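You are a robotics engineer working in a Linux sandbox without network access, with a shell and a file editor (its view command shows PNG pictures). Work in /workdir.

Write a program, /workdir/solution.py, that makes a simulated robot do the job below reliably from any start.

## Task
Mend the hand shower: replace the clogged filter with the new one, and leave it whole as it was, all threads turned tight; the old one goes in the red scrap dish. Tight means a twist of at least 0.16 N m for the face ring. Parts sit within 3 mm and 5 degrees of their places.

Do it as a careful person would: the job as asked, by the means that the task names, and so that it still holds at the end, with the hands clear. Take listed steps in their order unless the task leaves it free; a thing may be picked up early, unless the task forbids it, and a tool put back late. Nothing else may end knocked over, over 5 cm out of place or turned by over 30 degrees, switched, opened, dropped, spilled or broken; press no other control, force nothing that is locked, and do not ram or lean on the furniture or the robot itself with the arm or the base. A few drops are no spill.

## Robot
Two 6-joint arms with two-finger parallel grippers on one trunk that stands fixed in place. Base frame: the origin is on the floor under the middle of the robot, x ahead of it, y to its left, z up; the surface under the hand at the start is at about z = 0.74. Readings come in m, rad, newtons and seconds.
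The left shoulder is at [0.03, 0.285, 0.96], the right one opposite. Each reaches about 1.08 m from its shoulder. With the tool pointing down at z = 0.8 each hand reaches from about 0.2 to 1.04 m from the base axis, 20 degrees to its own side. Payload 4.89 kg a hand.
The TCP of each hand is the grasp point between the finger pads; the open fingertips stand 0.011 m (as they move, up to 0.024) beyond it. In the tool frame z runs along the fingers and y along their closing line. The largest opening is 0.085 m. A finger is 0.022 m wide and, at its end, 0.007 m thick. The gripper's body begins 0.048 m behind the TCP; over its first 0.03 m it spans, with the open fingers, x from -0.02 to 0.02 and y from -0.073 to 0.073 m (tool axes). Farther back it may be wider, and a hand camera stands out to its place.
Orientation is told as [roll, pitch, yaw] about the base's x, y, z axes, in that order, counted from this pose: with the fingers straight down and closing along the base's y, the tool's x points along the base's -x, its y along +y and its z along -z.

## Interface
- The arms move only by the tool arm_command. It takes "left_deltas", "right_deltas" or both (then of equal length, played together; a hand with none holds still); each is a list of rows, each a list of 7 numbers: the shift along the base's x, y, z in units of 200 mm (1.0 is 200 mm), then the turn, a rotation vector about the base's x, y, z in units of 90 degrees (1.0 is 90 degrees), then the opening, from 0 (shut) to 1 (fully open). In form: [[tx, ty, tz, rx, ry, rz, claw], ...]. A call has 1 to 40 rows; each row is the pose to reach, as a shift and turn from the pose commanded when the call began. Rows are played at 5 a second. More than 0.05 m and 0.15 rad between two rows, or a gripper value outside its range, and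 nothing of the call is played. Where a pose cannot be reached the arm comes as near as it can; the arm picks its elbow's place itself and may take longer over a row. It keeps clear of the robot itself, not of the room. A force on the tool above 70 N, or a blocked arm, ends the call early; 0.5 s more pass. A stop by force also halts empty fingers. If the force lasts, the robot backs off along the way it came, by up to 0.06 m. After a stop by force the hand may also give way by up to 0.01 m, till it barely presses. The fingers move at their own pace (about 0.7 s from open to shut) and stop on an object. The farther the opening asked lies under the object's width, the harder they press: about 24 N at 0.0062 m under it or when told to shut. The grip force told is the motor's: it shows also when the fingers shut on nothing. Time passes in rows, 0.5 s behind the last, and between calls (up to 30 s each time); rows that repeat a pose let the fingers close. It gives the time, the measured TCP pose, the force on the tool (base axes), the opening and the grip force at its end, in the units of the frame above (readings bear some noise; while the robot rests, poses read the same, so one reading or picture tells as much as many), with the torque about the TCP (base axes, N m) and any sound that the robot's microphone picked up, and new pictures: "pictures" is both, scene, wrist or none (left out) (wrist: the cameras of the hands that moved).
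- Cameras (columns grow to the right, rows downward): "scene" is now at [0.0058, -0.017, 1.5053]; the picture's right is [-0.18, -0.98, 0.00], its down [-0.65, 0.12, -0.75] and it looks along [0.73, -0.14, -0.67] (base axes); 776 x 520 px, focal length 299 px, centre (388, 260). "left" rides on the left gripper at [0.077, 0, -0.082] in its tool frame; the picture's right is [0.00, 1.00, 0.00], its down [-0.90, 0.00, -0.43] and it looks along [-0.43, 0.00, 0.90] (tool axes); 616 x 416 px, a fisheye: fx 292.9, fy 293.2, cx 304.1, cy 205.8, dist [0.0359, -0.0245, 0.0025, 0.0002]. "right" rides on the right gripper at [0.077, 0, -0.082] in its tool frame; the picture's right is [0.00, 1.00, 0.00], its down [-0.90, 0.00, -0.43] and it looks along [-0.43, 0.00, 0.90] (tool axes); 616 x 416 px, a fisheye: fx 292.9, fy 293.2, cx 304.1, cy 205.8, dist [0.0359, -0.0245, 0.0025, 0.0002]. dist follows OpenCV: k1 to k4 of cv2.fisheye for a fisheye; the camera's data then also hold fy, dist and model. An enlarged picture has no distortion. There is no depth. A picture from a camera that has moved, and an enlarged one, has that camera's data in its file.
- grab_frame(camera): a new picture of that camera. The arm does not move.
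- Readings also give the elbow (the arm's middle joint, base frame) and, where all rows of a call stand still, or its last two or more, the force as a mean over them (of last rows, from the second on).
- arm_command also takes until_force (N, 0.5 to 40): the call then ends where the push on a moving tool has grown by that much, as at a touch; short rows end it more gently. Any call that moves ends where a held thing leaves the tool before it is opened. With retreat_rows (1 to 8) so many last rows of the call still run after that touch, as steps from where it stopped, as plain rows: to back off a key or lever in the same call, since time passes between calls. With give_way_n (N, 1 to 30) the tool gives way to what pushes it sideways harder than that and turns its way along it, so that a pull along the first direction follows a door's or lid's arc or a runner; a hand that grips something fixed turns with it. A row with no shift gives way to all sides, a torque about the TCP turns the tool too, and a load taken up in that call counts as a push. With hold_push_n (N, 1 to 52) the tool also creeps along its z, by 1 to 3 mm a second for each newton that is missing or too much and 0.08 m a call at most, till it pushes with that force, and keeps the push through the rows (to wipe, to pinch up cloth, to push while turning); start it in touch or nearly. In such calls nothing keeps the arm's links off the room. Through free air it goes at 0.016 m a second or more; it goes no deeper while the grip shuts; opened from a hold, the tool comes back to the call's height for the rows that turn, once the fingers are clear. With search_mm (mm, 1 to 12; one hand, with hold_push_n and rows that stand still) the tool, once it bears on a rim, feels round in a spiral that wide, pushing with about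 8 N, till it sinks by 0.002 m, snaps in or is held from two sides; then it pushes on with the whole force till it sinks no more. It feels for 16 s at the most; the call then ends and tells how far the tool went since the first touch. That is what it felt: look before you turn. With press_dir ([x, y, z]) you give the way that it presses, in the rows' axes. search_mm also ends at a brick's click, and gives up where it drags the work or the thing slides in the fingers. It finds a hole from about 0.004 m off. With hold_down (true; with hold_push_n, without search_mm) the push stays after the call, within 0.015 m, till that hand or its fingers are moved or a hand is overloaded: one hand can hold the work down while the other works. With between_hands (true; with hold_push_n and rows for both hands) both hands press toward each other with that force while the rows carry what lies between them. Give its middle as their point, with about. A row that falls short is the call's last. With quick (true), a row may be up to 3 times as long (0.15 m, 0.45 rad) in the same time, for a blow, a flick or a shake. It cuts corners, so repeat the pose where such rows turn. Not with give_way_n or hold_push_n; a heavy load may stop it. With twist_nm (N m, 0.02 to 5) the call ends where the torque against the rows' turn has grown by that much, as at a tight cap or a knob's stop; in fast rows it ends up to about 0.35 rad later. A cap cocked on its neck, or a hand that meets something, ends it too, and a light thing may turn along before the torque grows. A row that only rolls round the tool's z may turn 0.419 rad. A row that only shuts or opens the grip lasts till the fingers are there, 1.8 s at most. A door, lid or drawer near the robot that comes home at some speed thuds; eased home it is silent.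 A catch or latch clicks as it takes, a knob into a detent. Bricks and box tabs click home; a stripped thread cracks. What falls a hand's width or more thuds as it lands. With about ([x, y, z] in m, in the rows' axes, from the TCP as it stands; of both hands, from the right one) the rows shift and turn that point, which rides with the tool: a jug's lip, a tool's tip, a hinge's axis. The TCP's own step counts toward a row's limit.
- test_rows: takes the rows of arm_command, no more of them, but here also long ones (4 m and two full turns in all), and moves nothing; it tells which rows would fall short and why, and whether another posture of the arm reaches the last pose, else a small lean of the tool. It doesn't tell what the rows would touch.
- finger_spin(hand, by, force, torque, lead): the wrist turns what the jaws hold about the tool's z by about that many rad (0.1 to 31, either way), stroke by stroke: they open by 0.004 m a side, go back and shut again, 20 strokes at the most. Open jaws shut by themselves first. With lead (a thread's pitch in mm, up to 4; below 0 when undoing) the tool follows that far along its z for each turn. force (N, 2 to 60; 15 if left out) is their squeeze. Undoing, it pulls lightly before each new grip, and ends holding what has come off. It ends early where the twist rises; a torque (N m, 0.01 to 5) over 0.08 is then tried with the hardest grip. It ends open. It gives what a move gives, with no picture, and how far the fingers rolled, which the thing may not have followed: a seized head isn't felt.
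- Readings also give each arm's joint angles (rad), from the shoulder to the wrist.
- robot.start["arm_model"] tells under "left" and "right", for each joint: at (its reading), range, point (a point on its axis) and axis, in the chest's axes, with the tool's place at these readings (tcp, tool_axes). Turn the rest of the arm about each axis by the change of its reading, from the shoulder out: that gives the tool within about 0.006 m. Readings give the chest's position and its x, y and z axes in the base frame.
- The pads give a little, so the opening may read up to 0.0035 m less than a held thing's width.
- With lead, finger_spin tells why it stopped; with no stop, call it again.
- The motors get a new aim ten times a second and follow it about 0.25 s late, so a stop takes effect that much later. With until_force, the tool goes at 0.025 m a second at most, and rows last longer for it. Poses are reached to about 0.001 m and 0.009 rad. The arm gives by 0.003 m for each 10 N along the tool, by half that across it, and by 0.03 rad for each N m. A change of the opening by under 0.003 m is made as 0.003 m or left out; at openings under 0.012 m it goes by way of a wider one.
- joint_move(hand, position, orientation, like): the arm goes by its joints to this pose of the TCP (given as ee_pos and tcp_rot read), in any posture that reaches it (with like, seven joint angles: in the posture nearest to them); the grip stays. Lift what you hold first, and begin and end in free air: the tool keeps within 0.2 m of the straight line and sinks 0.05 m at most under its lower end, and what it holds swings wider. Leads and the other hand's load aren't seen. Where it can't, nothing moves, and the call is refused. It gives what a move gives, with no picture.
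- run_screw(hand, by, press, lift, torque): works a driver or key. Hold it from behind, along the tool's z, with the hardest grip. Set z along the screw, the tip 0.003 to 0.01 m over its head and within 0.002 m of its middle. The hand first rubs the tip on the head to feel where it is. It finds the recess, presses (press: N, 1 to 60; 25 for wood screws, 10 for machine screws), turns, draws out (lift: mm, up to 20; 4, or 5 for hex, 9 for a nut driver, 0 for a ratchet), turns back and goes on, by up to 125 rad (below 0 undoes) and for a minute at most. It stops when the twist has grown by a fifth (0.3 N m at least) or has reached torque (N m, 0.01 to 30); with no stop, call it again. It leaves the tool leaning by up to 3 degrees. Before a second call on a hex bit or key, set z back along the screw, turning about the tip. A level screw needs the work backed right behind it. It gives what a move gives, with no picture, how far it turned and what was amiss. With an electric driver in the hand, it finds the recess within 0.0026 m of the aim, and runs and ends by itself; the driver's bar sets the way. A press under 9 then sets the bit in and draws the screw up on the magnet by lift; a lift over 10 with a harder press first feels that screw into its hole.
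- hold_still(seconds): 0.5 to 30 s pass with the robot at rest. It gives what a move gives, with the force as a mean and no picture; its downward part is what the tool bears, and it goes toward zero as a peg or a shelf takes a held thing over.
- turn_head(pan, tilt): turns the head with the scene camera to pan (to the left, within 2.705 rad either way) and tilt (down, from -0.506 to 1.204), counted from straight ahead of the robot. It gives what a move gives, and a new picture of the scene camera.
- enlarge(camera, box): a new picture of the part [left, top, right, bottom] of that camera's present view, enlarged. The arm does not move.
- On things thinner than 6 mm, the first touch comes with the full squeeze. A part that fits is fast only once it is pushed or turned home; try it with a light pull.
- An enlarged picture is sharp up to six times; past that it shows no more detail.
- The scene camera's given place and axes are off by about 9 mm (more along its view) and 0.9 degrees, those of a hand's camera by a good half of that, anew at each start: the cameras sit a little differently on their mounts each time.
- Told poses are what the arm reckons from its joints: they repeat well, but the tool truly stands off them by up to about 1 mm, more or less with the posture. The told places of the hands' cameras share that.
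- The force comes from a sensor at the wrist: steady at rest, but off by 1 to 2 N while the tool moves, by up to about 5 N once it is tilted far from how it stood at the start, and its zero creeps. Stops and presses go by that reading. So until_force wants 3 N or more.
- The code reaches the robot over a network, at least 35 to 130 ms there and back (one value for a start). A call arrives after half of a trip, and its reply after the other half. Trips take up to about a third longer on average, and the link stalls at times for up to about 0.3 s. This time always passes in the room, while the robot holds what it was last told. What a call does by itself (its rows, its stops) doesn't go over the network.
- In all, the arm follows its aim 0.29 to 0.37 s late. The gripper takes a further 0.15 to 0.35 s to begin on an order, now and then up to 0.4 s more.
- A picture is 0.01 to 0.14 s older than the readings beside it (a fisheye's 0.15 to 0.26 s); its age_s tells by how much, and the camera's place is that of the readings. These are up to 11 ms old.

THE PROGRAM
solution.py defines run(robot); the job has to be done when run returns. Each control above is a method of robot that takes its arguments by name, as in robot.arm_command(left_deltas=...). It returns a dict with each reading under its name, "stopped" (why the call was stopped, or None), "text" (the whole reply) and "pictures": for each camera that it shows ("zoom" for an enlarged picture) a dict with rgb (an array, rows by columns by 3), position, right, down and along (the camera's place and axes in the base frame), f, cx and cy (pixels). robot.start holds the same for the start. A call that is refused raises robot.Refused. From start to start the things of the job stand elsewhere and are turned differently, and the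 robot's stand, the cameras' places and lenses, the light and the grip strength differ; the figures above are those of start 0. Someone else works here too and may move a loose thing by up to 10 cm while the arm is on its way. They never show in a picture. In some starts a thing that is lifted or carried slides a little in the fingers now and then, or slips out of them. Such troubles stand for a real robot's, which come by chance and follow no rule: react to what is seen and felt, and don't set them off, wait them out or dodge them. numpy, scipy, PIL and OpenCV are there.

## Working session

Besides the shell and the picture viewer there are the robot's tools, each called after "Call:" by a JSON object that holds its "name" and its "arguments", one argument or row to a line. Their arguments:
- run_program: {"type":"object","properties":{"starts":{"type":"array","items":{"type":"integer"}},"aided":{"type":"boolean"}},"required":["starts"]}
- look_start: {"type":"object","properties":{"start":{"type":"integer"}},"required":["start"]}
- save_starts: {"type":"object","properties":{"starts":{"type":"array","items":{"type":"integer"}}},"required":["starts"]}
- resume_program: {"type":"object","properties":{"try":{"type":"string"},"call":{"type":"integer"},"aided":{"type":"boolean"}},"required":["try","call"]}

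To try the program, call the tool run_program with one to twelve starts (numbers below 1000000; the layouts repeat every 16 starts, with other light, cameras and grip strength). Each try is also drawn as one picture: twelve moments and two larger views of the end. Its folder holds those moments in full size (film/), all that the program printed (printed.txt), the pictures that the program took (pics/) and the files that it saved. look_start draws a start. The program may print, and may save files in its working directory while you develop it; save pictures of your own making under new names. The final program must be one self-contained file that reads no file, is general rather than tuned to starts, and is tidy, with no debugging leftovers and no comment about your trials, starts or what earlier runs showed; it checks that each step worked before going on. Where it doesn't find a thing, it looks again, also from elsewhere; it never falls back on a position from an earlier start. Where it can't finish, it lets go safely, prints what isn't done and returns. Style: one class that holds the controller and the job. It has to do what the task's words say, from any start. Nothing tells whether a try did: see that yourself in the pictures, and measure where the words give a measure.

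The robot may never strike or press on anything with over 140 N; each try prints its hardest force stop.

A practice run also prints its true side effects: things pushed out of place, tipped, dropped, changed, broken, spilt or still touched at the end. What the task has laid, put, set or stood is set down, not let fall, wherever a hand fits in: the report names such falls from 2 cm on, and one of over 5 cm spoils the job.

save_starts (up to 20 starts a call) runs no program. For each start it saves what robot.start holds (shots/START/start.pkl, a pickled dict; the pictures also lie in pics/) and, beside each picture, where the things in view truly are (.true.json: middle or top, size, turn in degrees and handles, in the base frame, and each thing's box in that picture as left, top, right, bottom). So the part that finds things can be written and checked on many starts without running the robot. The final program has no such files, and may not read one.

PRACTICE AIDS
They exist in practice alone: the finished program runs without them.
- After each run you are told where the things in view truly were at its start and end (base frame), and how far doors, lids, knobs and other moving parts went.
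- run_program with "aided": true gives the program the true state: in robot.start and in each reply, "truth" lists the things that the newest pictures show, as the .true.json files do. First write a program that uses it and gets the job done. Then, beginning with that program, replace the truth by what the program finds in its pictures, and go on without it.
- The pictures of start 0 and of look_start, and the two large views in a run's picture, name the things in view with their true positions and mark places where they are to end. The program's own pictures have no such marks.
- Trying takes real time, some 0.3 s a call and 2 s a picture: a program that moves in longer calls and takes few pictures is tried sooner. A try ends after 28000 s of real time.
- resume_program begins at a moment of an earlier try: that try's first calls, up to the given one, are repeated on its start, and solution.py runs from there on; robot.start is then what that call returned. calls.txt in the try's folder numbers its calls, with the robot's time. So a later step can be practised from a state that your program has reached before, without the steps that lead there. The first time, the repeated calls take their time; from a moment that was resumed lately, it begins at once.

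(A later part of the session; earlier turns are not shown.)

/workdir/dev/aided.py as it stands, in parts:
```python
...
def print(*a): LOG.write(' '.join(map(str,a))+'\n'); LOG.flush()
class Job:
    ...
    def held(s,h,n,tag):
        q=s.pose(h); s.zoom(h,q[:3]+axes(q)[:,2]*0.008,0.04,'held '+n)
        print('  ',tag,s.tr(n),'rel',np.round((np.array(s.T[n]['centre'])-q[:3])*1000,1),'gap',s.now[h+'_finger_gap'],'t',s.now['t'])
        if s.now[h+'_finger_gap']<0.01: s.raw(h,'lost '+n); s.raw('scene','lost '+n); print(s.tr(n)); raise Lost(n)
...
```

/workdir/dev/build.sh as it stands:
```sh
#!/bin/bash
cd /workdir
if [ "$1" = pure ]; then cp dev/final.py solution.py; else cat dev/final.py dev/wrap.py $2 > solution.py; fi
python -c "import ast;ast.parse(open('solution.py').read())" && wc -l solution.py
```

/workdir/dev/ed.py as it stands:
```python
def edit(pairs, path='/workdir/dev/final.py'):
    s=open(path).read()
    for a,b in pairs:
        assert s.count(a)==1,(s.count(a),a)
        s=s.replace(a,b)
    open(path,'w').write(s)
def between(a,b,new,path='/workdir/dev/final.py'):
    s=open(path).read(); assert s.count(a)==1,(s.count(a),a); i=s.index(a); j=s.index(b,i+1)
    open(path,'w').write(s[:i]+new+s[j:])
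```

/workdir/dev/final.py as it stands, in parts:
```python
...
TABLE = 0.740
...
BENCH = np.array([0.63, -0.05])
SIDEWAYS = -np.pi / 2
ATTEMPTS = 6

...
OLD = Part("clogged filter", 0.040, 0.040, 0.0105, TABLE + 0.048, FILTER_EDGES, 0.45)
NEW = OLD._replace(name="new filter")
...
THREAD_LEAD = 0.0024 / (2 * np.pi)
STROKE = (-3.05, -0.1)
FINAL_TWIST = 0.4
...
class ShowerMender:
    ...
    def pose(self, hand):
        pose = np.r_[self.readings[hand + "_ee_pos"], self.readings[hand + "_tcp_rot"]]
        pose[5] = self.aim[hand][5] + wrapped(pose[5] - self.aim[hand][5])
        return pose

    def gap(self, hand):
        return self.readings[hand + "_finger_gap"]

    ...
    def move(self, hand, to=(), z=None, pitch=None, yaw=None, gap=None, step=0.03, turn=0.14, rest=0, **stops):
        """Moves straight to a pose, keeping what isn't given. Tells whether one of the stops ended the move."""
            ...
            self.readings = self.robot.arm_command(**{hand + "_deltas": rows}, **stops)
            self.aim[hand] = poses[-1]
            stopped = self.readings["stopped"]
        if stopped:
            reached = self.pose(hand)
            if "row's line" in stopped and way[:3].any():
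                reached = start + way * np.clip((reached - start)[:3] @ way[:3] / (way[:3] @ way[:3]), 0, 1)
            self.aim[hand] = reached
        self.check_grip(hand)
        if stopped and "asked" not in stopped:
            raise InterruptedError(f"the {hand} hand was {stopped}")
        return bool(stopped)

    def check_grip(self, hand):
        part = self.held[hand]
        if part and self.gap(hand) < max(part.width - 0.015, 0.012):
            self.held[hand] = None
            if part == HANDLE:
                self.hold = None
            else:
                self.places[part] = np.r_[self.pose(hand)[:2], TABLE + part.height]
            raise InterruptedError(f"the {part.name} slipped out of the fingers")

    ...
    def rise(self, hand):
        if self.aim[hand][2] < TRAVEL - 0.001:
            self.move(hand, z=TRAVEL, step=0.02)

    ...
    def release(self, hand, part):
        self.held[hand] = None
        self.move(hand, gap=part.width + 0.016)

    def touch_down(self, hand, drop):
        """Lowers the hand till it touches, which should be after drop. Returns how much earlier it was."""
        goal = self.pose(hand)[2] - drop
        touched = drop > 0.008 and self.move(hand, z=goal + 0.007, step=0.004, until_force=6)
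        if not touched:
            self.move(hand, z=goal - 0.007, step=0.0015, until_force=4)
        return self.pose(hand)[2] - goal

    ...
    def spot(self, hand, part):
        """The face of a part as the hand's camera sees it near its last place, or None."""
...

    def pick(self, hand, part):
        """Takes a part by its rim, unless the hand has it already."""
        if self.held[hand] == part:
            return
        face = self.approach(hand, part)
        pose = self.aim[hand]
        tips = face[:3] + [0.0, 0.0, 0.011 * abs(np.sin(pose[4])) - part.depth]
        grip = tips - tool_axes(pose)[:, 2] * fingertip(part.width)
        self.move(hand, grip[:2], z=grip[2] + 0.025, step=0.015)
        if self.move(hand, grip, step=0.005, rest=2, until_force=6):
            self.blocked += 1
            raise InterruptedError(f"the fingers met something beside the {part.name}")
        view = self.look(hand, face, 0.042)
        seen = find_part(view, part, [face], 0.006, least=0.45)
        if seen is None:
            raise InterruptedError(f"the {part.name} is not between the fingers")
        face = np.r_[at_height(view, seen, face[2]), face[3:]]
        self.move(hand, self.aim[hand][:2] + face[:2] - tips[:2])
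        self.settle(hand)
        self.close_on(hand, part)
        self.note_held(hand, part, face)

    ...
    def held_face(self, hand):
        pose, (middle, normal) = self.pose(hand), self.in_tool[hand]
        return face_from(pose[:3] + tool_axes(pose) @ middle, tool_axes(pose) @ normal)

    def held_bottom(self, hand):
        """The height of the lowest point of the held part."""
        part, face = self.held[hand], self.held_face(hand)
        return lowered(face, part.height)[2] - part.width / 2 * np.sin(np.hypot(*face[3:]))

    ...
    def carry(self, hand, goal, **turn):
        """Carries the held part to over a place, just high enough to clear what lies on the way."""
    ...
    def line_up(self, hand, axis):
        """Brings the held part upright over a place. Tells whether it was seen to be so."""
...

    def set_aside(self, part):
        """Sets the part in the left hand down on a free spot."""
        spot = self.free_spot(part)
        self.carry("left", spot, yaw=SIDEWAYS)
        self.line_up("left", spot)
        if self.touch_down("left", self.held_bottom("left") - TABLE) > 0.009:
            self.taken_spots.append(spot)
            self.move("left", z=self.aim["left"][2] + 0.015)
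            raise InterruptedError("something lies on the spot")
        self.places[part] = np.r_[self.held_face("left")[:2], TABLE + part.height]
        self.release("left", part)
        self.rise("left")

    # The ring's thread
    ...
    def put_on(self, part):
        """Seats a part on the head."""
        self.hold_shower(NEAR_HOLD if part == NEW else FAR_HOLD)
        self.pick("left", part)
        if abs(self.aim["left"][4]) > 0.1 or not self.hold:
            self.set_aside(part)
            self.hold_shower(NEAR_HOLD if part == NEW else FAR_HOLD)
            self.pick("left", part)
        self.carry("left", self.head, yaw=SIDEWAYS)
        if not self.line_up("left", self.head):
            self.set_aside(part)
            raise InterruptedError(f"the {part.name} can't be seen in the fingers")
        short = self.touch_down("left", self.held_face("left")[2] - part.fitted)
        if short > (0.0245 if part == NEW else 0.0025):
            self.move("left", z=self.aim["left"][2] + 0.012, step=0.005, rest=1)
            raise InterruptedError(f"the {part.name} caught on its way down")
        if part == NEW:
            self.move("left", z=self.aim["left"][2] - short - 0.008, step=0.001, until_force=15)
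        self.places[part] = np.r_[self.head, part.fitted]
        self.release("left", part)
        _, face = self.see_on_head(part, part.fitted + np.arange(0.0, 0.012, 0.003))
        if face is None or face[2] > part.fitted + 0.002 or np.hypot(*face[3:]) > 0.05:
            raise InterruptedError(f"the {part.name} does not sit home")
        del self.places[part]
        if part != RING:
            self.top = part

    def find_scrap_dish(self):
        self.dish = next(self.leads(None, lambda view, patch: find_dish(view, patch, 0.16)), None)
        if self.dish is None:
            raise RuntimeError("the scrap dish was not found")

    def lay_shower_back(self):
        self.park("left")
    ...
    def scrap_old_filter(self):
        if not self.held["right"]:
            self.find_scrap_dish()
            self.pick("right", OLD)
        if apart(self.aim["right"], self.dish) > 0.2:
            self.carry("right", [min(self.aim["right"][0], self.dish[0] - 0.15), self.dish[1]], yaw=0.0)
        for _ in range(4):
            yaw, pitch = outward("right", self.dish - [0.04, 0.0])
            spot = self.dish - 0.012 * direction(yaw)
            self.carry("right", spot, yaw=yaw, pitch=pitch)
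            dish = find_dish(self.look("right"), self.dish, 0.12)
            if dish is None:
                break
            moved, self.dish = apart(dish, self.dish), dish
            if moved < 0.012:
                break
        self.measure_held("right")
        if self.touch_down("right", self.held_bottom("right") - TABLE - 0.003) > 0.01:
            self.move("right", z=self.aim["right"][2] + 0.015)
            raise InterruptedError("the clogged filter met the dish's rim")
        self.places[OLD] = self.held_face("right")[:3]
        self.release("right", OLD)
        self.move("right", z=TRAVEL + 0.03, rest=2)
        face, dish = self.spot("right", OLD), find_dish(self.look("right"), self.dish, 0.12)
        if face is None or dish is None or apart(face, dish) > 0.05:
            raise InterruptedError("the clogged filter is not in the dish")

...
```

```bash
cd /workdir && awk '/scrap_old_filter/{f=1} f' runs/018_start2/log.txt | cut -c1-220 | head -170
```

```text
324 > scrap_old_filter
324  > find_scrap_dish
325   . r 605.1 [549.9, -500.5, 1050.2] [0.002, 0.0, -0.002] F [0.5, 0.4, -0.4] Tz -0.03 g 0.0853 
326   pic turn_head None
327   pic enlarge scene
327   = find_dish  None
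328   pic enlarge scene
328   = find_dish  None
329   pic enlarge scene
329   = find_dish  None
330   pic enlarge scene
330   = find_dish  [ 0.9373 -0.4166]
330  > pick right clogged filter
330   > approach right clogged filter
331    . r 611.7 [536.2, -5.3, 859.1] [-0.004, 0.001, 0.721] F [-0.2, -0.7, -0.1] Tz -0.03 g 0.0603 
332    pic enlarge right
332    = find_part clogged filter [ 0.5372 -0.0064  0.7806 -0.017   0.0151]
332   < approach [ 0.5375 -0.0062  0.78    0.      0.    ]
333   . r 613.3 [537.3, -6.5, 816.8] [-0.004, 0.003, 0.721] F [0.0, -0.4, 0.6] Tz -0.03 g 0.0603 
334   . r 615.7 [537.4, -6.7, 791.4] [-0.004, 0.001, 0.721] F [-0.4, -0.4, 0.3] Tz -0.03 g 0.0603 
335   pic enlarge right
335   = find_part clogged filter [ 0.5374 -0.0061  0.7801 -0.0111  0.0104]
336   . r 616.9 [537.4, -6.7, 791.4] [-0.004, 0.001, 0.721] F [-0.1, -0.5, 0.4] Tz -0.03 g 0.0603 
337   . r 618.4 [537.7, -5.7, 791.2] [0.002, -0.004, 0.712] F [-0.2, -0.4, 0.1] Tz -0.04 g 0.0603 
338   . r 620.7 [537.6, -5.7, 791.3] [0.002, -0.004, 0.712] F [-0.3, -0.3, 0.2] Tz -0.04 g 0.04 
338  > carry right (0.5375,-0.4166)
339   . r 623.0 [537.2, -5.8, 815.1] [0.002, -0.004, 0.712] F [0.1, -0.5, -1.0] Tz -0.04 g 0.04 
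339   > measure_held right
340    pic enlarge right
340    = find_part clogged filter [ 0.5381 -0.0069  0.8037 -0.0052  0.0028]
340   < measure_held True
340   in_tool [ 0.1342 -1.4503 11.3579] [-0.0095  0.0041 -0.9999]
341   . r 625.7 [537.8, -218.2, 814.6] [-0.002, -0.003, 0.342] F [-0.5, -0.1, -0.1] Tz -0.03 g 0.0143 stopped in row 9 (right hand): the held thing left the tool; the comma
341  <! carry InterruptedError('the clogged filter slipped out of the fingers')
341 <! scrap_old_filter InterruptedError('the clogged filter slipped out of the fingers')
342 . r 627.3 [538.0, -218.4, 814.6] [-0.004, -0.003, 0.342] F [-0.1, -0.1, -0.2] Tz -0.02 g 0.0299 
342 > scrap_old_filter
342  > find_scrap_dish
343   . r 628.7 [538.0, -218.4, 859.5] [-0.004, -0.003, 0.342] F [-0.3, -0.3, -0.8] Tz -0.03 g 0.0299 
344   . r 631.4 [550.0, -499.7, 1049.3] [0.0, -0.004, 0.003] F [0.5, 0.0, -0.3] Tz -0.02 g 0.0853 
345   pic turn_head None
346   pic enlarge scene
346   = find_dish  None
347   pic enlarge scene
347   = find_dish  None
348   pic enlarge scene
348   = find_dish  None
349   pic enlarge scene
349   = find_dish  [ 0.9381 -0.4163]
349  > pick right clogged filter
349   > approach right clogged filter
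350    . r 636.7 [538.0, -217.7, 860.2] [0.003, 0.002, 0.401] F [-0.1, -0.6, 0.2] Tz -0.01 g 0.0603 
351    pic enlarge right
351    = find_part clogged filter None
352    pic grab_frame right
352    = find_part clogged filter [ 0.5369 -0.1386  0.7815 -0.0244  0.0049]
353    . r 639.1 [537.5, -137.1, 859.9] [0.0, 0.003, 0.537] F [-0.4, -0.5, 0.1] Tz -0.02 g 0.0603 
354    pic enlarge right
354    = find_part clogged filter [ 0.5378 -0.1364  0.7805 -0.014   0.0197]
354   < approach [ 0.538  -0.1362  0.78    0.      0.    ]
355   . r 640.8 [538.2, -136.1, 817.0] [0.0, 0.003, 0.537] F [-0.4, -0.5, 0.4] Tz -0.03 g 0.0603 
356   . r 643.2 [538.3, -135.9, 791.7] [0.0, 0.003, 0.537] F [-0.1, -0.1, 0.2] Tz -0.01 g 0.0603 
357   pic enlarge right
357   = find_part clogged filter [ 0.5383 -0.1356  0.7796 -0.0104  0.0156]
358   . r 644.4 [538.3, -135.8, 791.7] [0.0, 0.003, 0.537] F [-0.2, -0.2, 0.5] Tz -0.01 g 0.0603 
359   . r 645.8 [537.7, -135.9, 791.6] [0.0, 0.003, 0.537] F [0.0, -0.2, 0.3] Tz -0.04 g 0.0603 
360   . r 648.3 [537.7, -136.0, 791.6] [-0.002, 0.0, 0.532] F [-0.2, -0.2, 0.1] Tz -0.01 g 0.0395 
360  > carry right (0.5379,-0.4163)
361   . r 650.6 [537.7, -136.0, 814.6] [-0.002, -0.002, 0.532] F [-0.1, -0.2, -1.0] Tz -0.05 g 0.0395 
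361   > measure_held right
362    pic enlarge right
362    = find_part clogged filter [ 0.5386 -0.137   0.8029 -0.0066  0.0019]
362   < measure_held True
362   in_tool [-0.2522 -1.2845 11.677 ] [-0.0069  0.0028 -1.    ]
363   . r 653.4 [537.4, -358.3, 814.9] [0.004, -0.005, 0.107] F [-0.1, -0.3, -0.1] Tz -0.02 g 0.0104 stopped in row 10 (right hand): the held thing left the tool; the comm
363  <! carry InterruptedError('the clogged filter slipped out of the fingers')
363 <! scrap_old_filter InterruptedError('the clogged filter slipped out of the fingers')
364 . r 655.0 [537.4, -358.6, 814.9] [0.002, -0.004, 0.105] F [0.0, 0.0, -0.1] Tz -0.02 g 0.0268 
364 > scrap_old_filter
364  > find_scrap_dish
365   . r 656.5 [537.3, -358.7, 859.6] [0.002, -0.004, 0.105] F [0.1, -0.3, 0.0] Tz -0.04 g 0.0268 
366   . r 658.5 [550.3, -500.3, 1049.9] [0.003, -0.004, -0.002] F [0.1, -0.2, -0.4] Tz -0.02 g 0.0853 
367   pic turn_head None
368   pic enlarge scene
368   = find_dish  None
369   pic enlarge scene
369   = find_dish  None
370   pic enlarge scene
370   = find_dish  None
371   pic enlarge scene
371   = find_dish  [ 0.9383 -0.4165]
371  > pick right clogged filter
371   > approach right clogged filter
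372    . r 663.1 [537.5, -358.5, 859.8] [-0.002, -0.002, 0.129] F [-0.2, -0.4, 0.1] Tz -0.01 g 0.0603 
373    pic enlarge right
373    = find_part clogged filter None
374    pic grab_frame right
374    = find_part clogged filter [ 0.5383 -0.277   0.781  -0.0148  0.0126]
375    . r 665.5 [538.9, -276.8, 859.9] [-0.005, 0.0, 0.29] F [-0.1, -0.9, -0.3] Tz -0.02 g 0.0603 
376    pic enlarge right
376    = find_part clogged filter [ 0.5393 -0.2757  0.7806 -0.009   0.0198]
376   < approach [ 0.5396 -0.2756  0.78    0.      0.    ]
377   . r 667.1 [539.6, -276.0, 816.9] [-0.005, 0.0, 0.29] F [-0.1, -0.7, 0.2] Tz 0.0 g 0.0603 
378   . r 669.5 [539.5, -276.0, 791.8] [-0.005, 0.0, 0.29] F [-0.3, -0.5, 0.5] Tz -0.01 g 0.0603 
379   pic enlarge right
379   = find_part clogged filter [ 0.5399 -0.2753  0.7799 -0.0091  0.0135]
380   . r 670.8 [539.6, -276.0, 791.9] [-0.005, 0.0, 0.29] F [-0.4, -0.5, 0.4] Tz -0.01 g 0.0603 
381   . r 672.2 [540.5, -275.4, 792.0] [0.002, -0.003, 0.29] F [-0.1, -0.7, 0.5] Tz -0.03 g 0.0603 
382   . r 674.7 [540.2, -275.4, 791.5] [0.004, 0.0, 0.29] F [-0.1, -0.3, -0.1] Tz -0.01 g 0.0395 
382  > carry right (0.5398,-0.4165)
383   . r 676.7 [540.1, -275.1, 815.2] [0.004, 0.0, 0.29] F [-0.1, -0.7, -0.8] Tz -0.05 g 0.0283 stopped in row 7 (right hand): the held thing left the tool; the comma
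383  <! carry InterruptedError('the right hand was stopped in row 7 (right hand): the held thing left the tool; the commanded pose is now the measured one')
383 <! scrap_old_filter InterruptedError('the right hand was stopped in row 7 (right hand): the held thing left the tool; the commanded pose is now the measured one')
383 > scrap_old_filter
383  > carry right (0.5401,-0.4165)
384   . r 679.1 [539.7, -416.3, 814.3] [0.007, -0.002, 0.0] F [-0.2, 0.1, -0.3] Tz -0.03 g 0.0 
384  <! carry InterruptedError('the clogged filter slipped out of the fingers')
384 <! scrap_old_filter InterruptedError('the clogged filter slipped out of the fingers')
385 . r 680.6 [539.7, -416.3, 814.3] [0.005, -0.002, 0.001] F [-0.3, 0.1, -0.3] Tz -0.03 g 0.0161 
385 > scrap_old_filter
385  > find_scrap_dish
386   . r 682.0 [539.9, -416.2, 860.0] [0.005, -0.002, 0.001] F [-0.3, -0.7, -1.0] Tz -0.03 g 0.0161 
387   . r 684.0 [550.4, -499.9, 1049.7] [-0.002, 0.002, 0.002] F [-0.1, -0.4, -0.7] Tz -0.04 g 0.0853 
388   pic turn_head None
389   pic enlarge scene
389   = find_dish  None
390   pic enlarge scene
390   = find_dish  None
391   pic enlarge scene
391   = find_dish  None
392   pic enlarge scene
392   = find_dish  [ 0.9384 -0.4164]
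392  > pick right clogged filter
392   > approach right clogged filter
393    . r 688.3 [539.3, -416.2, 859.6] [-0.003, -0.002, 0.011] F [-0.6, -0.6, 0.1] Tz -0.02 g 0.0601 
394    pic enlarge right
394    = find_part clogged filter None
395    pic grab_frame right
395    = find_part clogged filter None
396    . r 690.9 [549.8, -499.7, 1049.5] [-0.002, 0.002, 0.002] F [-0.2, -0.4, -0.4] Tz -0.04 g 0.0853 
397    pic turn_head None
398    pic enlarge scene
398    = find_part clogged filter None
399    pic enlarge scene
399    = find_part clogged filter [ 0.5589 -0.2708  0.782  -0.     -0.    ]
400    . r 695.8 [558.6, -270.8, 859.4] [0.003, 0.002, 0.288] F [-0.5, -0.7, 0.0] Tz 0.0 g 0.0601 
401    pic enlarge right
401    = find_part clogged filter [ 0.5389 -0.265   0.7807 -0.0081  0.0213]
402    . r 697.5 [539.5, -265.2, 859.3] [0.003, 0.002, 0.312] F [0.2, -0.5, -0.1] Tz -0.02 g 0.0601 
403    pic enlarge right
403    = find_part clogged filter [ 0.5388 -0.2648  0.7804 -0.0101  0.0211]
403   < approach [ 0.539  -0.2647  0.78    0.      0.    ]
404   . r 699.2 [538.8, -265.0, 816.9] [0.003, 0.002, 0.312] F [0.3, -0.4, 0.1] Tz -0.03 g 0.0601 
405   . r 701.6 [539.1, -264.9, 791.5] [0.003, 0.002, 0.312] F [-0.2, -0.4, -0.3] Tz -0.01 g 0.0601 
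406   pic enlarge right
406   = find_part clogged filter [ 0.5392 -0.2646  0.7797 -0.0121  0.013 ]
407   . r 702.8 [539.1, -264.9, 791.6] [0.003, 0.002, 0.312] F [-0.1, -0.6, -0.2] Tz -0.01 g 0.0601 
408   . r 704.2 [539.0, -264.9, 791.6] [0.0, -0.005, 0.313] F [-0.4, -0.5, -0.3] Tz -0.02 g 0.0601 
409   . r 706.7 [539.0, -265.0, 791.7] [0.0, -0.005, 0.313] F [-0.2, -0.8, -0.2] Tz -0.01 g 0.0395 
409  > carry right (0.5389,-0.4164)
410   . r 709.0 [538.9, -265.1, 814.7] [-0.002, -0.005, 0.313] F [-0.1, -0.3, -0.8] Tz -0.04 g 0.0395 
410   > measure_held right
411    pic enlarge right
411    = find_part clogged filter [ 0.5394 -0.2661  0.8031 -0.0052  0.0047]
411   < measure_held True
411   in_tool [-0.1342 -1.0685 11.5757] [-0.011   0.0016 -0.9999]
412   . r 711.8 [539.1, -416.3, 815.0] [-0.005, -0.005, 0.003] F [-0.2, -0.3, -0.8] Tz -0.02 g 0.0395 
412  > carry right [ 0.9264 -0.4164]
413   . r 713.6 [538.5, -416.2, 827.1] [-0.004, -0.005, 0.003] F [0.0, -0.7, -0.9] Tz -0.05 g 0.0395 
413   > measure_held right
```

```bash
cd /workdir && awk '/scrap_old_filter/{f=1} f' runs/018_start2/log.txt | cut -c1-220 | sed -n 170,260p; grep -n -B12 -A25 "left the tool" runs/018_start0/log.txt | cut -c1-200 | head -120
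```

```text
413   > measure_held right
414    pic enlarge right
414    = find_part clogged filter [ 0.539  -0.4169  0.8154 -0.0067  0.0059]
414   < measure_held True
414   in_tool [-0.4427 -0.6722 11.7213] [-0.0109  0.0027 -0.9999]
415   . r 716.6 [776.1, -416.0, 827.7] [-0.005, 0.0, 0.003] F [-0.3, -0.4, -0.4] Tz -0.04 g 0.0052 stopped in row 10 (right hand): the held thing left the tool; the comm
415  <! carry InterruptedError('the clogged filter slipped out of the fingers')
415 <! scrap_old_filter InterruptedError('the clogged filter slipped out of the fingers')
416 . r 718.0 [776.2, -416.1, 827.6] [-0.005, 0.0, 0.003] F [-0.4, -0.6, -0.1] Tz -0.03 g 0.0208 
416 > scrap_old_filter
416  > find_scrap_dish
417   . r 719.2 [775.7, -416.0, 859.7] [-0.005, -0.002, 0.003] F [-0.5, -0.9, -0.9] Tz -0.04 g 0.0208 
418   . r 721.6 [549.6, -500.4, 1049.4] [-0.001, 0.0, 0.004] F [0.1, -0.6, -0.4] Tz -0.02 g 0.0848 
419   pic turn_head None
420   pic enlarge scene
420   = find_dish  None
421   pic enlarge scene
421   = find_dish  None
422   pic enlarge scene
422   = find_dish  None
423   pic enlarge scene
423   = find_dish  [ 0.9383 -0.4165]
423  > pick right clogged filter
423   > approach right clogged filter
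424    . r 726.8 [776.2, -415.7, 859.5] [-0.001, 0.002, 0.004] F [-0.3, -0.2, -0.3] Tz -0.02 g 0.0601 
425    pic enlarge right
425    = find_part clogged filter None
426    pic grab_frame right
426    = find_part clogged filter [ 0.715  -0.4226  0.7791  0.0032  0.0279]
427    . r 729.2 [714.9, -422.6, 859.9] [-0.002, 0.002, -0.005] F [0.1, -0.3, -0.3] Tz -0.03 g 0.0601 
428    pic enlarge right
428    = find_part clogged filter [ 0.7146 -0.4224  0.7802 -0.005   0.0188]
428   < approach [ 0.7148 -0.4224  0.78    0.      0.    ]
429   . r 730.8 [714.5, -422.2, 816.9] [-0.002, 0.002, -0.003] F [-0.3, -0.4, 0.1] Tz -0.01 g 0.0601 
430   . r 733.2 [714.5, -422.4, 791.3] [-0.002, 0.002, -0.003] F [0.1, -0.7, -0.1] Tz -0.02 g 0.0601 
431   pic enlarge right
431   = find_part clogged filter None
431  <! pick InterruptedError('the clogged filter is not between the fingers')
431 <! scrap_old_filter InterruptedError('the clogged filter is not between the fingers')
431 > withdraw
432  . l 734.4 [549.7, 319.9, 1049.8] [0.002, 0.0, 0.009] F [-0.3, 0.8, 0.0] Tz -0.02 g 0.0848 
433  . r 736.0 [714.5, -422.4, 791.4] [-0.002, 0.002, -0.005] F [0.1, -0.6, 0.0] Tz -0.01 g 0.0801 
434  . r 737.6 [714.4, -422.2, 859.6] [-0.002, 0.002, -0.005] F [-0.1, -0.4, -0.7] Tz -0.03 g 0.0801 
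435  . r 739.9 [549.3, -499.8, 1049.8] [0.0, -0.002, -0.005] F [-0.1, -0.3, -1.1] Tz -0.04 g 0.0848 
221-145   = find_part clogged filter [ 0.6285 -0.0558  0.7878  0.0143 -0.0039]
222-146   . l 251.1 [628.6, -56.0, 799.8] [0.003, -0.003, -1.569] F [0.3, -0.4, 0.7] Tz 0.0 g 0.059 
223-147   . l 252.4 [628.8, -55.3, 799.7] [0.003, -0.003, -1.569] F [0.3, -0.3, 1.1] Tz 0.01 g 0.059 
224-148   . l 254.6 [628.8, -55.7, 799.9] [0.002, 0.002, -1.569] F [1.2, -0.2, 0.4] Tz 0.02 g 0.04 
225-148  > set_aside clogged filter
226-148   > carry left [ 0.535 -0.005]
227-149    . l 257.2 [628.5, -55.2, 838.4] [0.002, 0.002, -1.569] F [0.5, -0.2, -0.7] Tz -0.01 g 0.04 
228-149    > measure_held left
229-150     pic enlarge left
230-150     = find_part clogged filter [ 0.6291 -0.0557  0.8262  0.0048 -0.0016]
231-150    < measure_held True
232-150    in_tool [-0.5301  0.5339 12.1763] [-0.0028  0.0004 -1.    ]
233:151    . l 259.4 [535.2, -4.8, 838.6] [0.0, 0.0, -1.569] F [0.3, -0.2, -0.1] Tz 0.0 g 0.0288 stopped in row 7 (left hand): the held thing left the tool; the comman
234:151   <! carry InterruptedError('the left hand was stopped in row 7 (left hand): the held thing left the tool; the commanded pose is now the measured one')
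235:151  <! set_aside InterruptedError('the left hand was stopped in row 7 (left hand): the held thing left the tool; the commanded pose is now the measured one')
236:151 <! take_off InterruptedError('the left hand was stopped in row 7 (left hand): the held thing left the tool; the commanded pose is now the measured one')
237-151 > take_off clogged filter filter cup (0.0720,0.9200)
238-151  > hold_shower (0.0720,0.9200)
239-151  > pick left clogged filter
240-151  > set_aside clogged filter
241-151   > carry left [ 0.535 -0.005]
242-152    . l 260.7 [535.0, -5.0, 815.2] [0.0, 0.0, -1.569] F [1.0, -0.2, 0.4] Tz 0.0 g 0.0 
243-152   <! carry InterruptedError('the clogged filter slipped out of the fingers')
244-152  <! set_aside InterruptedError('the clogged filter slipped out of the fingers')
245-152 <! take_off InterruptedError('the clogged filter slipped out of the fingers')
246-153 . l 261.9 [535.0, -5.0, 815.3] [0.0, 0.0, -1.569] F [0.8, -0.2, 0.5] Tz 0.0 g 0.0158 
247-153 > take_off clogged filter filter cup (0.0720,0.9200)
248-153  > pick left clogged filter
249-153   > approach left clogged filter
250-154    . l 263.2 [535.1, -4.7, 860.1] [0.0, 0.0, -1.569] F [1.0, -0.4, 0.3] Tz 0.0 g 0.0158 
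251-155    . l 265.2 [535.1, -4.7, 860.0] [0.0, 0.002, -1.569] F [1.0, -0.3, 0.2] Tz 0.0 g 0.0601 
252-156    pic enlarge left
253-156    = find_part clogged filter [ 0.5315 -0.0025  0.7801  0.0121 -0.0016]
254-156   < approach [ 0.5315 -0.0025  0.78    0.      0.    ]
255-157   . l 266.6 [531.3, -2.7, 817.0] [0.0, 0.002, -1.569] F [0.8, -0.3, 0.2] Tz 0.01 g 0.0601 
256-158   . l 268.8 [531.1, -2.9, 792.1] [0.0, 0.002, -1.569] F [0.5, -0.7, 0.1] Tz 0.01 g 0.0601 
257-159   pic enlarge left
258-159   = find_part clogged filter [ 0.5315 -0.0025  0.7795  0.0161  0.001 ]
259-160   . l 269.8 [531.1, -2.9, 792.1] [0.0, 0.002, -1.569] F [0.5, -0.5, 0.2] Tz 0.01 g 0.0601 
260-161   . l 271.1 [531.4, -1.8, 791.2] [0.0, 0.002, -1.569] F [0.6, -0.1, 0.0] Tz -0.01 g 0.0601 
261-162   . l 273.3 [531.6, -1.9, 791.3] [0.0, 0.0, -1.569] F [0.2, -0.6, 0.0] Tz -0.01 g 0.04 
```

View /workdir/runs/018_start2/film.png

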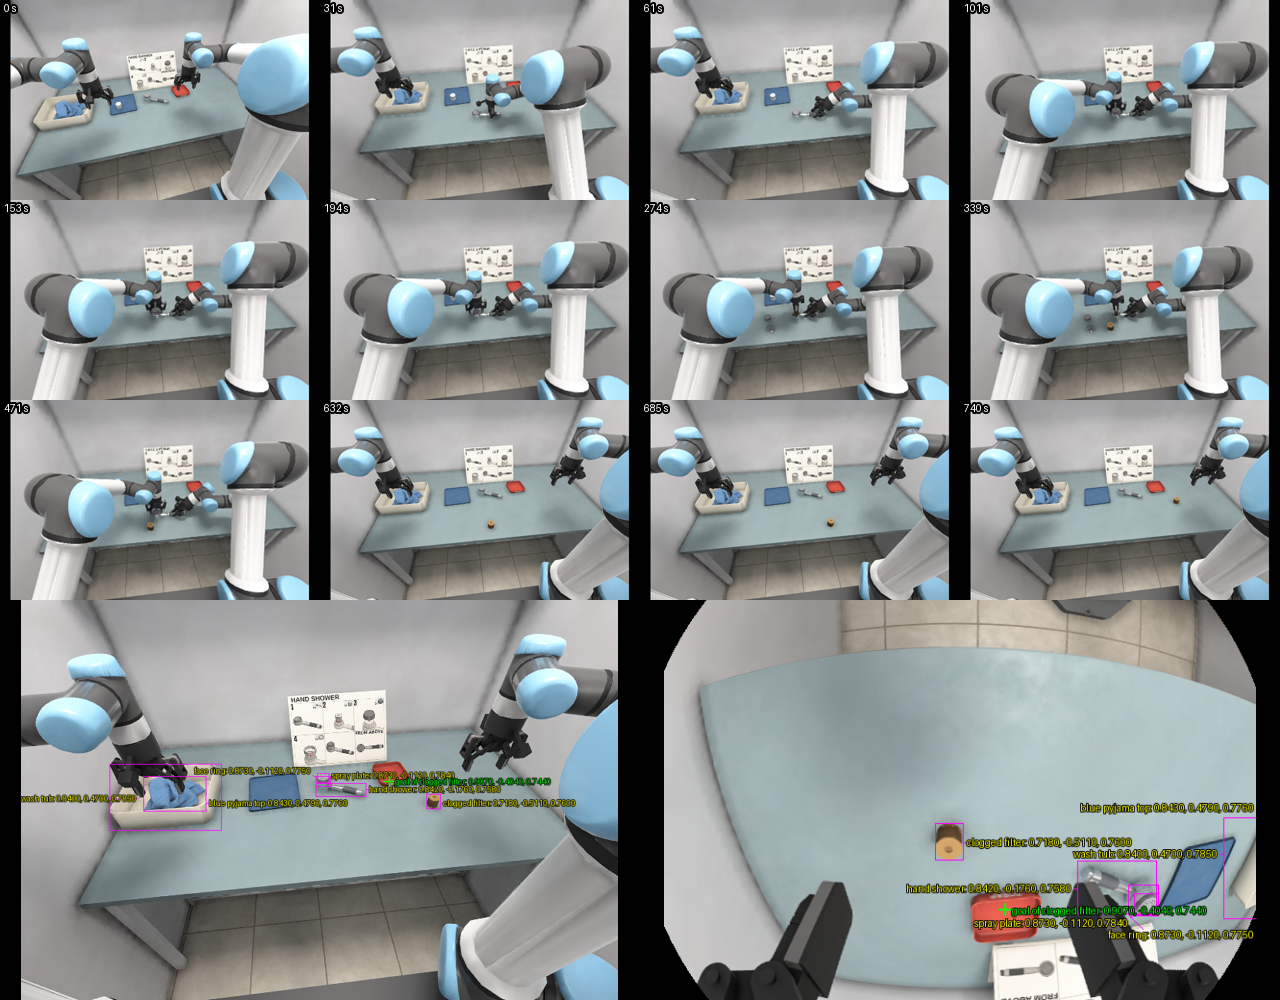

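```bash
cd /workdir && sed -n 244,250p runs/018_start3/calls.txt | cut -c1-250; sed -n 370,387p runs/018_start3/log.txt | cut -c1-200; grep -n "measure_head" -A8 runs/018_start3/log.txt | grep find_part
cat > solution.py <<'EOF'
def run(robot):
    def show(r): print(r['t'], r['left_ee_pos'], r['left_tcp_rot'], r['left_contact_force'], r['left_finger_gap'], r['stopped'], [l for l in r['text'].split('\n') if l.strip() and not l.startswith(('left_','right_','chest','head','t:'))])
    show(robot.start)
    r = robot.arm_command(left_deltas=[[0,0,0,0,0,0,0]]*5, hold_push_n=8, search_mm=2)
    show(r)
    r = robot.arm_command(left_deltas=[[0,0,0,0,0,0,0]]*2)
    show(r)
    r = robot.arm_command(left_deltas=[[0,0,0,0,0,0,0.9]]*2)
    show(r)
EOF
```

```text
244 408.0 s enlarge
245 409.2 s arm_command
246 410.6 s arm_command
247 412.5 s arm_command
248 414.1 s arm_command
249 415.6 s arm_command
250 417.4 s arm_command
223  > line_up left [ 0.6292 -0.0441]
223   > measure_held left
224    pic enlarge left
224    = find_part spray plate [ 0.6303 -0.0433  0.8154  0.0048 -0.0018]
224   < measure_held True
224   in_tool [ 0.8194  0.9487 10.1872] [-0.0048 -0.0018 -1.    ]
225   . l 379.8 [628.3, -44.9, 825.4] [0.0, 0.0, -1.566] F [0.0, 0.9, -0.6] Tz -0.02 g 0.0455 
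226   . l 381.2 [628.2, -45.0, 826.8] [0.0, 0.0, -1.574] F [0.1, 0.3, -0.7] Tz -0.01 g 0.0455 
226  < line_up True
226  > touch_down left 0.0241
227   . l 382.9 [628.3, -45.1, 810.0] [0.0, 0.0, -1.574] F [0.2, 0.6, 0.0] Tz 0.0 g 0.0455 
228   . l 385.2 [628.5, -45.1, 803.4] [0.0, 0.0, -1.574] F [0.7, 0.0, 0.5] Tz -0.02 g 0.0455 stopped in row 8 (left hand): the force on the tool changed by as much
228  < touch_down 0.0007
229  . l 386.6 [628.6, -45.1, 803.4] [0.0, 0.0, -1.574] F [0.8, 0.3, 0.2] Tz 0.0 g 0.062 
230  . l 388.3 [629.7, -44.4, 837.8] [0.0, 0.0, -1.574] F [0.4, 0.2, -0.6] Tz -0.03 g 0.062 
231  pic enlarge left
231  = find_part spray plate [ 0.6289 -0.0448  0.7925  0.0012  0.0001]
231 > put_on face ring
78-55    = find_part spray plate [ 0.6296 -0.0439  0.7925  0.0007  0.0006]
82-57   = find_part face ring [ 0.63   -0.0435  0.783   0.0015  0.0064]
204-136    = find_part clogged filter [ 0.63   -0.043   0.7881  0.0217  0.0021]
247-158  = find_part filter cup [ 0.6296 -0.0426  0.777   0.0077 -0.0061]
347-211    = find_part new filter [ 0.6292 -0.0439  0.7883  0.0167  0.001 ]
```

Call:
{"name": "resume_program", "arguments": {
  "try": "018_start3",
  "call": 248
}}

```text
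start 3: the program ran to its end; ended at 435 s after 3 calls; force stops 0; side effects: sh body is still touched; picture: runs/019_start3/film.png
truly, at the start (base frame, m): hand shower middle [0.754, -0.085, 0.758], turned -102.0 degrees; new filter middle [0.814, 0.128, 0.765], turned -104.0 degrees; spray plate middle [0.769, -0.015, 0.784], turned -102.0 degrees; face ring middle [0.769, -0.015, 0.775], turned -102.0 degrees; red scrap dish top [0.882, -0.355, 0.744], turned -107.0 degrees; red scrap dish middle [0.882, -0.355, 0.752], turned -107.0 degrees; spares tray middle [0.849, 0.193, 0.745], turned -88.0 degrees
truly, at the end (base frame, m): hand shower middle [0.629, -0.116, 0.758], turned -90.0 degrees; new filter middle [0.629, -0.044, 0.768], turned -139.0 degrees; spray plate middle [0.629, -0.044, 0.785], turned -90.0 degrees; face ring middle [0.629, -0.044, 0.782], turned -70.0 degrees; clogged filter middle [0.535, -0.006, 0.76], turned -90.0 degrees; red scrap dish top [0.882, -0.355, 0.744], turned -107.0 degrees; red scrap dish middle [0.882, -0.355, 0.752], turned -107.0 degrees; spares tray middle [0.849, 0.193, 0.745], turned -88.0 degrees
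414.1 [0.6282, -0.0428, 0.8004] [-0.002, 0.004, -1.571] [0.2, -0.3, -0.6] 0.0587 stopped in row 5 (left hand): the force on the tool changed by as much as was asked; the commanded pose now lies on the row's line, as far along as the tool got ["left joints allow a turn about the tool's z of: [1.92, -4.014]", "stopped in row 5 (left hand): the force on the tool changed by as much as was asked; the commanded pose now lies on the row's line, as far along as the tool got"]
431.6 [0.6295, -0.0429, 0.7952] [-0.002, -0.002, -1.579] [-2.4, 3.8, 8.8] 0.0587 None ["left joints allow a turn about the tool's z of: [1.92, -4.014]", 'the left tool went since the first touch: [0.0014, -0.0003, -0.0001]']
432.8 [0.6296, -0.043, 0.7952] [0.0, -0.002, -1.579] [-2.9, 4.0, 9.6] 0.0587 None ["left joints allow a turn about the tool's z of: [1.92, -4.014]"]
435.1 [0.6292, -0.0426, 0.7952] [-0.002, -0.002, -1.579] [0.5, 0.3, -0.1] 0.0767 None ["left joints allow a turn about the tool's z of: [1.92, -4.014]"]
```

```bash
cd /workdir && cat > solution.py <<'EOF'
def run(robot):
    def show(r): print(r['t'], r['left_ee_pos'], r['left_tcp_rot'], r['left_contact_force'], r['left_wrist_torque'], r['left_finger_gap'], (r['stopped'] or '')[:40])
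    show(robot.start)
    for i in range(12):
        r = robot.arm_command(left_deltas=[[0,0,-0.004,0,0,0,0]]*3)
        show(r)
        if r['left_contact_force'][2] > 20: break
EOF
```

```text
(no output)
```

Call:
{"name": "resume_program", "arguments": {
  "try": "018_start3",
  "call": 248
}}

```text
start 3: the program ran to its end; ended at 430 s after 12 calls; force stops 0; side effects: sh body is still touched; sh ring is still touched; picture: runs/020_start3/film.png
truly, at the start (base frame, m): hand shower middle [0.754, -0.085, 0.758], turned -102.0 degrees; new filter middle [0.814, 0.128, 0.765], turned -104.0 degrees; spray plate middle [0.769, -0.015, 0.784], turned -102.0 degrees; face ring middle [0.769, -0.015, 0.775], turned -102.0 degrees; red scrap dish top [0.882, -0.355, 0.744], turned -107.0 degrees; red scrap dish middle [0.882, -0.355, 0.752], turned -107.0 degrees; spares tray middle [0.849, 0.193, 0.745], turned -88.0 degrees
truly, at the end (base frame, m): hand shower middle [0.629, -0.116, 0.758], turned -90.0 degrees; spray plate middle [0.629, -0.044, 0.785], turned -93.0 degrees; face ring middle [0.629, -0.044, 0.782], turned -70.0 degrees; clogged filter middle [0.535, -0.006, 0.76], turned -90.0 degrees; red scrap dish top [0.882, -0.355, 0.744], turned -107.0 degrees; red scrap dish middle [0.882, -0.355, 0.752], turned -107.0 degrees; spares tray middle [0.849, 0.193, 0.745], turned -88.0 degrees
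414.1 [0.6282, -0.0428, 0.8004] [-0.002, 0.004, -1.571] [0.2, -0.3, -0.6] [0.05, 0.02, -0.03] 0.0587 stopped in row 5 (left hand): the force 
415.4 [0.6281, -0.0426, 0.7991] [-0.002, 0.004, -1.571] [0.4, -0.9, -0.1] [0.13, 0.05, -0.01] 0.0587 
416.8 [0.6281, -0.0426, 0.7992] [-0.002, 0.004, -1.571] [0.5, -0.9, -0.1] [0.13, 0.05, -0.01] 0.0587 
418.1 [0.6281, -0.0428, 0.7981] [-0.002, 0.004, -1.571] [0.5, -0.7, -0.1] [0.09, 0.05, -0.02] 0.0587 
419.4 [0.6282, -0.0429, 0.7971] [-0.002, 0.004, -1.571] [0.4, -0.1, 0.0] [0.02, 0.03, -0.02] 0.0587 
420.8 [0.6283, -0.0429, 0.7958] [0.0, 0.004, -1.571] [2.0, 0.2, -1.2] [0.02, 0.19, -0.01] 0.0587 
422.1 [0.6284, -0.0429, 0.7956] [0.0, 0.002, -1.571] [1.6, -0.1, -0.4] [0.01, 0.16, -0.02] 0.0587 
423.4 [0.6284, -0.0429, 0.7956] [-0.002, 0.002, -1.571] [1.9, 0.1, -0.2] [-0.02, 0.17, -0.03] 0.0587 
424.8 [0.6285, -0.0429, 0.7955] [-0.002, 0.002, -1.571] [1.0, 0.2, 3.5] [0.01, 0.21, -0.03] 0.0587 
426.1 [0.6285, -0.0429, 0.7955] [-0.002, 0.002, -1.571] [0.9, 0.2, 5.5] [0.01, 0.23, -0.04] 0.0587 
427.5 [0.6286, -0.043, 0.7955] [-0.002, 0.002, -1.573] [0.0, 0.8, 7.8] [0.04, 0.22, -0.04] 0.0587 
428.8 [0.6286, -0.043, 0.7955] [-0.002, 0.002, -1.573] [-0.4, 1.2, 9.6] [0.06, 0.24, -0.04] 0.0587 
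430.1 [0.6286, -0.043, 0.7955] [-0.002, 0.002, -1.573] [-0.8, 1.5, 10.2] [0.02, 0.24, -0.05] 0.0587
```

```bash
cd /workdir && cat > /tmp/e1.py <<'EOF'
import sys; sys.path.insert(0,'/workdir/dev')
from ed import *
edit([
("ATTEMPTS = 6","ATTEMPTS = 12"),
("STROKE = (-3.05, -0.1)","STROKE = (-3.05, -0.155)"),
("""        self.check_grip(hand)
        if stopped and""","""        self.check_grip(hand, stopped or "")
        if stopped and"""),
("""    def check_grip(self, hand):
        part = self.held[hand]
        if part and self.gap(hand) < max(part.width - 0.015, 0.012):""","""    def check_grip(self, hand, stopped):
        part = self.held[hand]
        if part and ("left the tool" in stopped or self.gap(hand) < max(part.width - 0.015, 0.012)):"""),
("""    def pick(self, hand, part):
""","""    def pick(self, hand, part, depth=None):
"""),
("abs(np.sin(pose[4])) - part.depth]","abs(np.sin(pose[4])) - (depth or part.depth)]"),
("self.move(hand, grip[:2], z=grip[2] + 0.025, step=0.015)","self.move(hand, grip[:2], z=grip[2] + (depth or part.depth) + 0.015, step=0.015)"),
("""        if short > (0.0245 if part == NEW else 0.0025):
            self.move("left", z=self.aim["left"][2] + 0.012, step=0.005, rest=1)
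            raise InterruptedError(f"the {part.name} caught on its way down")
        if part == NEW:
            self.move("left", z=self.aim["left"][2] - short - 0.008, step=0.001, until_force=15)
""","""        if short > (0.0245 if part == NEW else 0.008):
            self.move("left", z=self.aim["left"][2] + 0.012, step=0.005, rest=1)
            raise InterruptedError(f"the {part.name} caught on its way down")
        self.move("left", z=self.aim["left"][2] - short - 0.008, step=0.001, until_force=15 if part == NEW else 10)
"""),
("""            self.find_scrap_dish()
            self.pick("right", OLD)
""","""            if self.dish is None:
                self.find_scrap_dish()
            self.pick("right", OLD, depth=0.028)
"""),
("""            if dish is None:
                break
            moved""","""            if dish is None:
                self.dish = None
                self.carry("right", [BENCH[0], spot[1]], pitch=0.0)
                self.set_down("right")
                raise InterruptedError("the scrap dish is not where it was")
            moved"""),
("""        self.line_up("left", spot)
        if self.touch_down("left", self.held_bottom("left") - TABLE) > 0.009:
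            self.taken_spots.append(spot)
            self.move("left", z=self.aim["left"][2] + 0.015)
            raise InterruptedError("something lies on the spot")
        self.places[part] = np.r_[self.held_face("left")[:2], TABLE + part.height]
        self.release("left", part)
        self.rise("left")
""","""        self.line_up("left", spot)
        self.set_down("left")
"""),
("""    def set_aside(self, part):
""","""    def set_down(self, hand, floor=TABLE):
        \"\"\"Lowers the held part onto what is under it, lets go and rises.\"\"\"
        part = self.held[hand]
        if self.touch_down(hand, self.held_bottom(hand) - floor) > 0.009:
            self.taken_spots.append(self.held_face(hand)[:2])
            self.move(hand, z=self.aim[hand][2] + 0.015)
            raise InterruptedError(f"something is in the way under the {part.name}")
        self.places[part] = np.r_[self.held_face(hand)[:2], floor + part.height]
        self.release(hand, part)
        self.rise(hand)

    def set_aside(self, part):
"""),
("""        if self.touch_down("right", self.held_bottom("right") - TABLE - 0.003) > 0.01:
            self.move("right", z=self.aim["right"][2] + 0.015)
            raise InterruptedError("the clogged filter met the dish's rim")
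        self.places[OLD] = self.held_face("right")[:3]
        self.release("right", OLD)
""","""        self.set_down("right", TABLE + 0.004)
"""),
])
EOF
python /tmp/e1.py && dev/build.sh dev
```

```text
1035 solution.py
```

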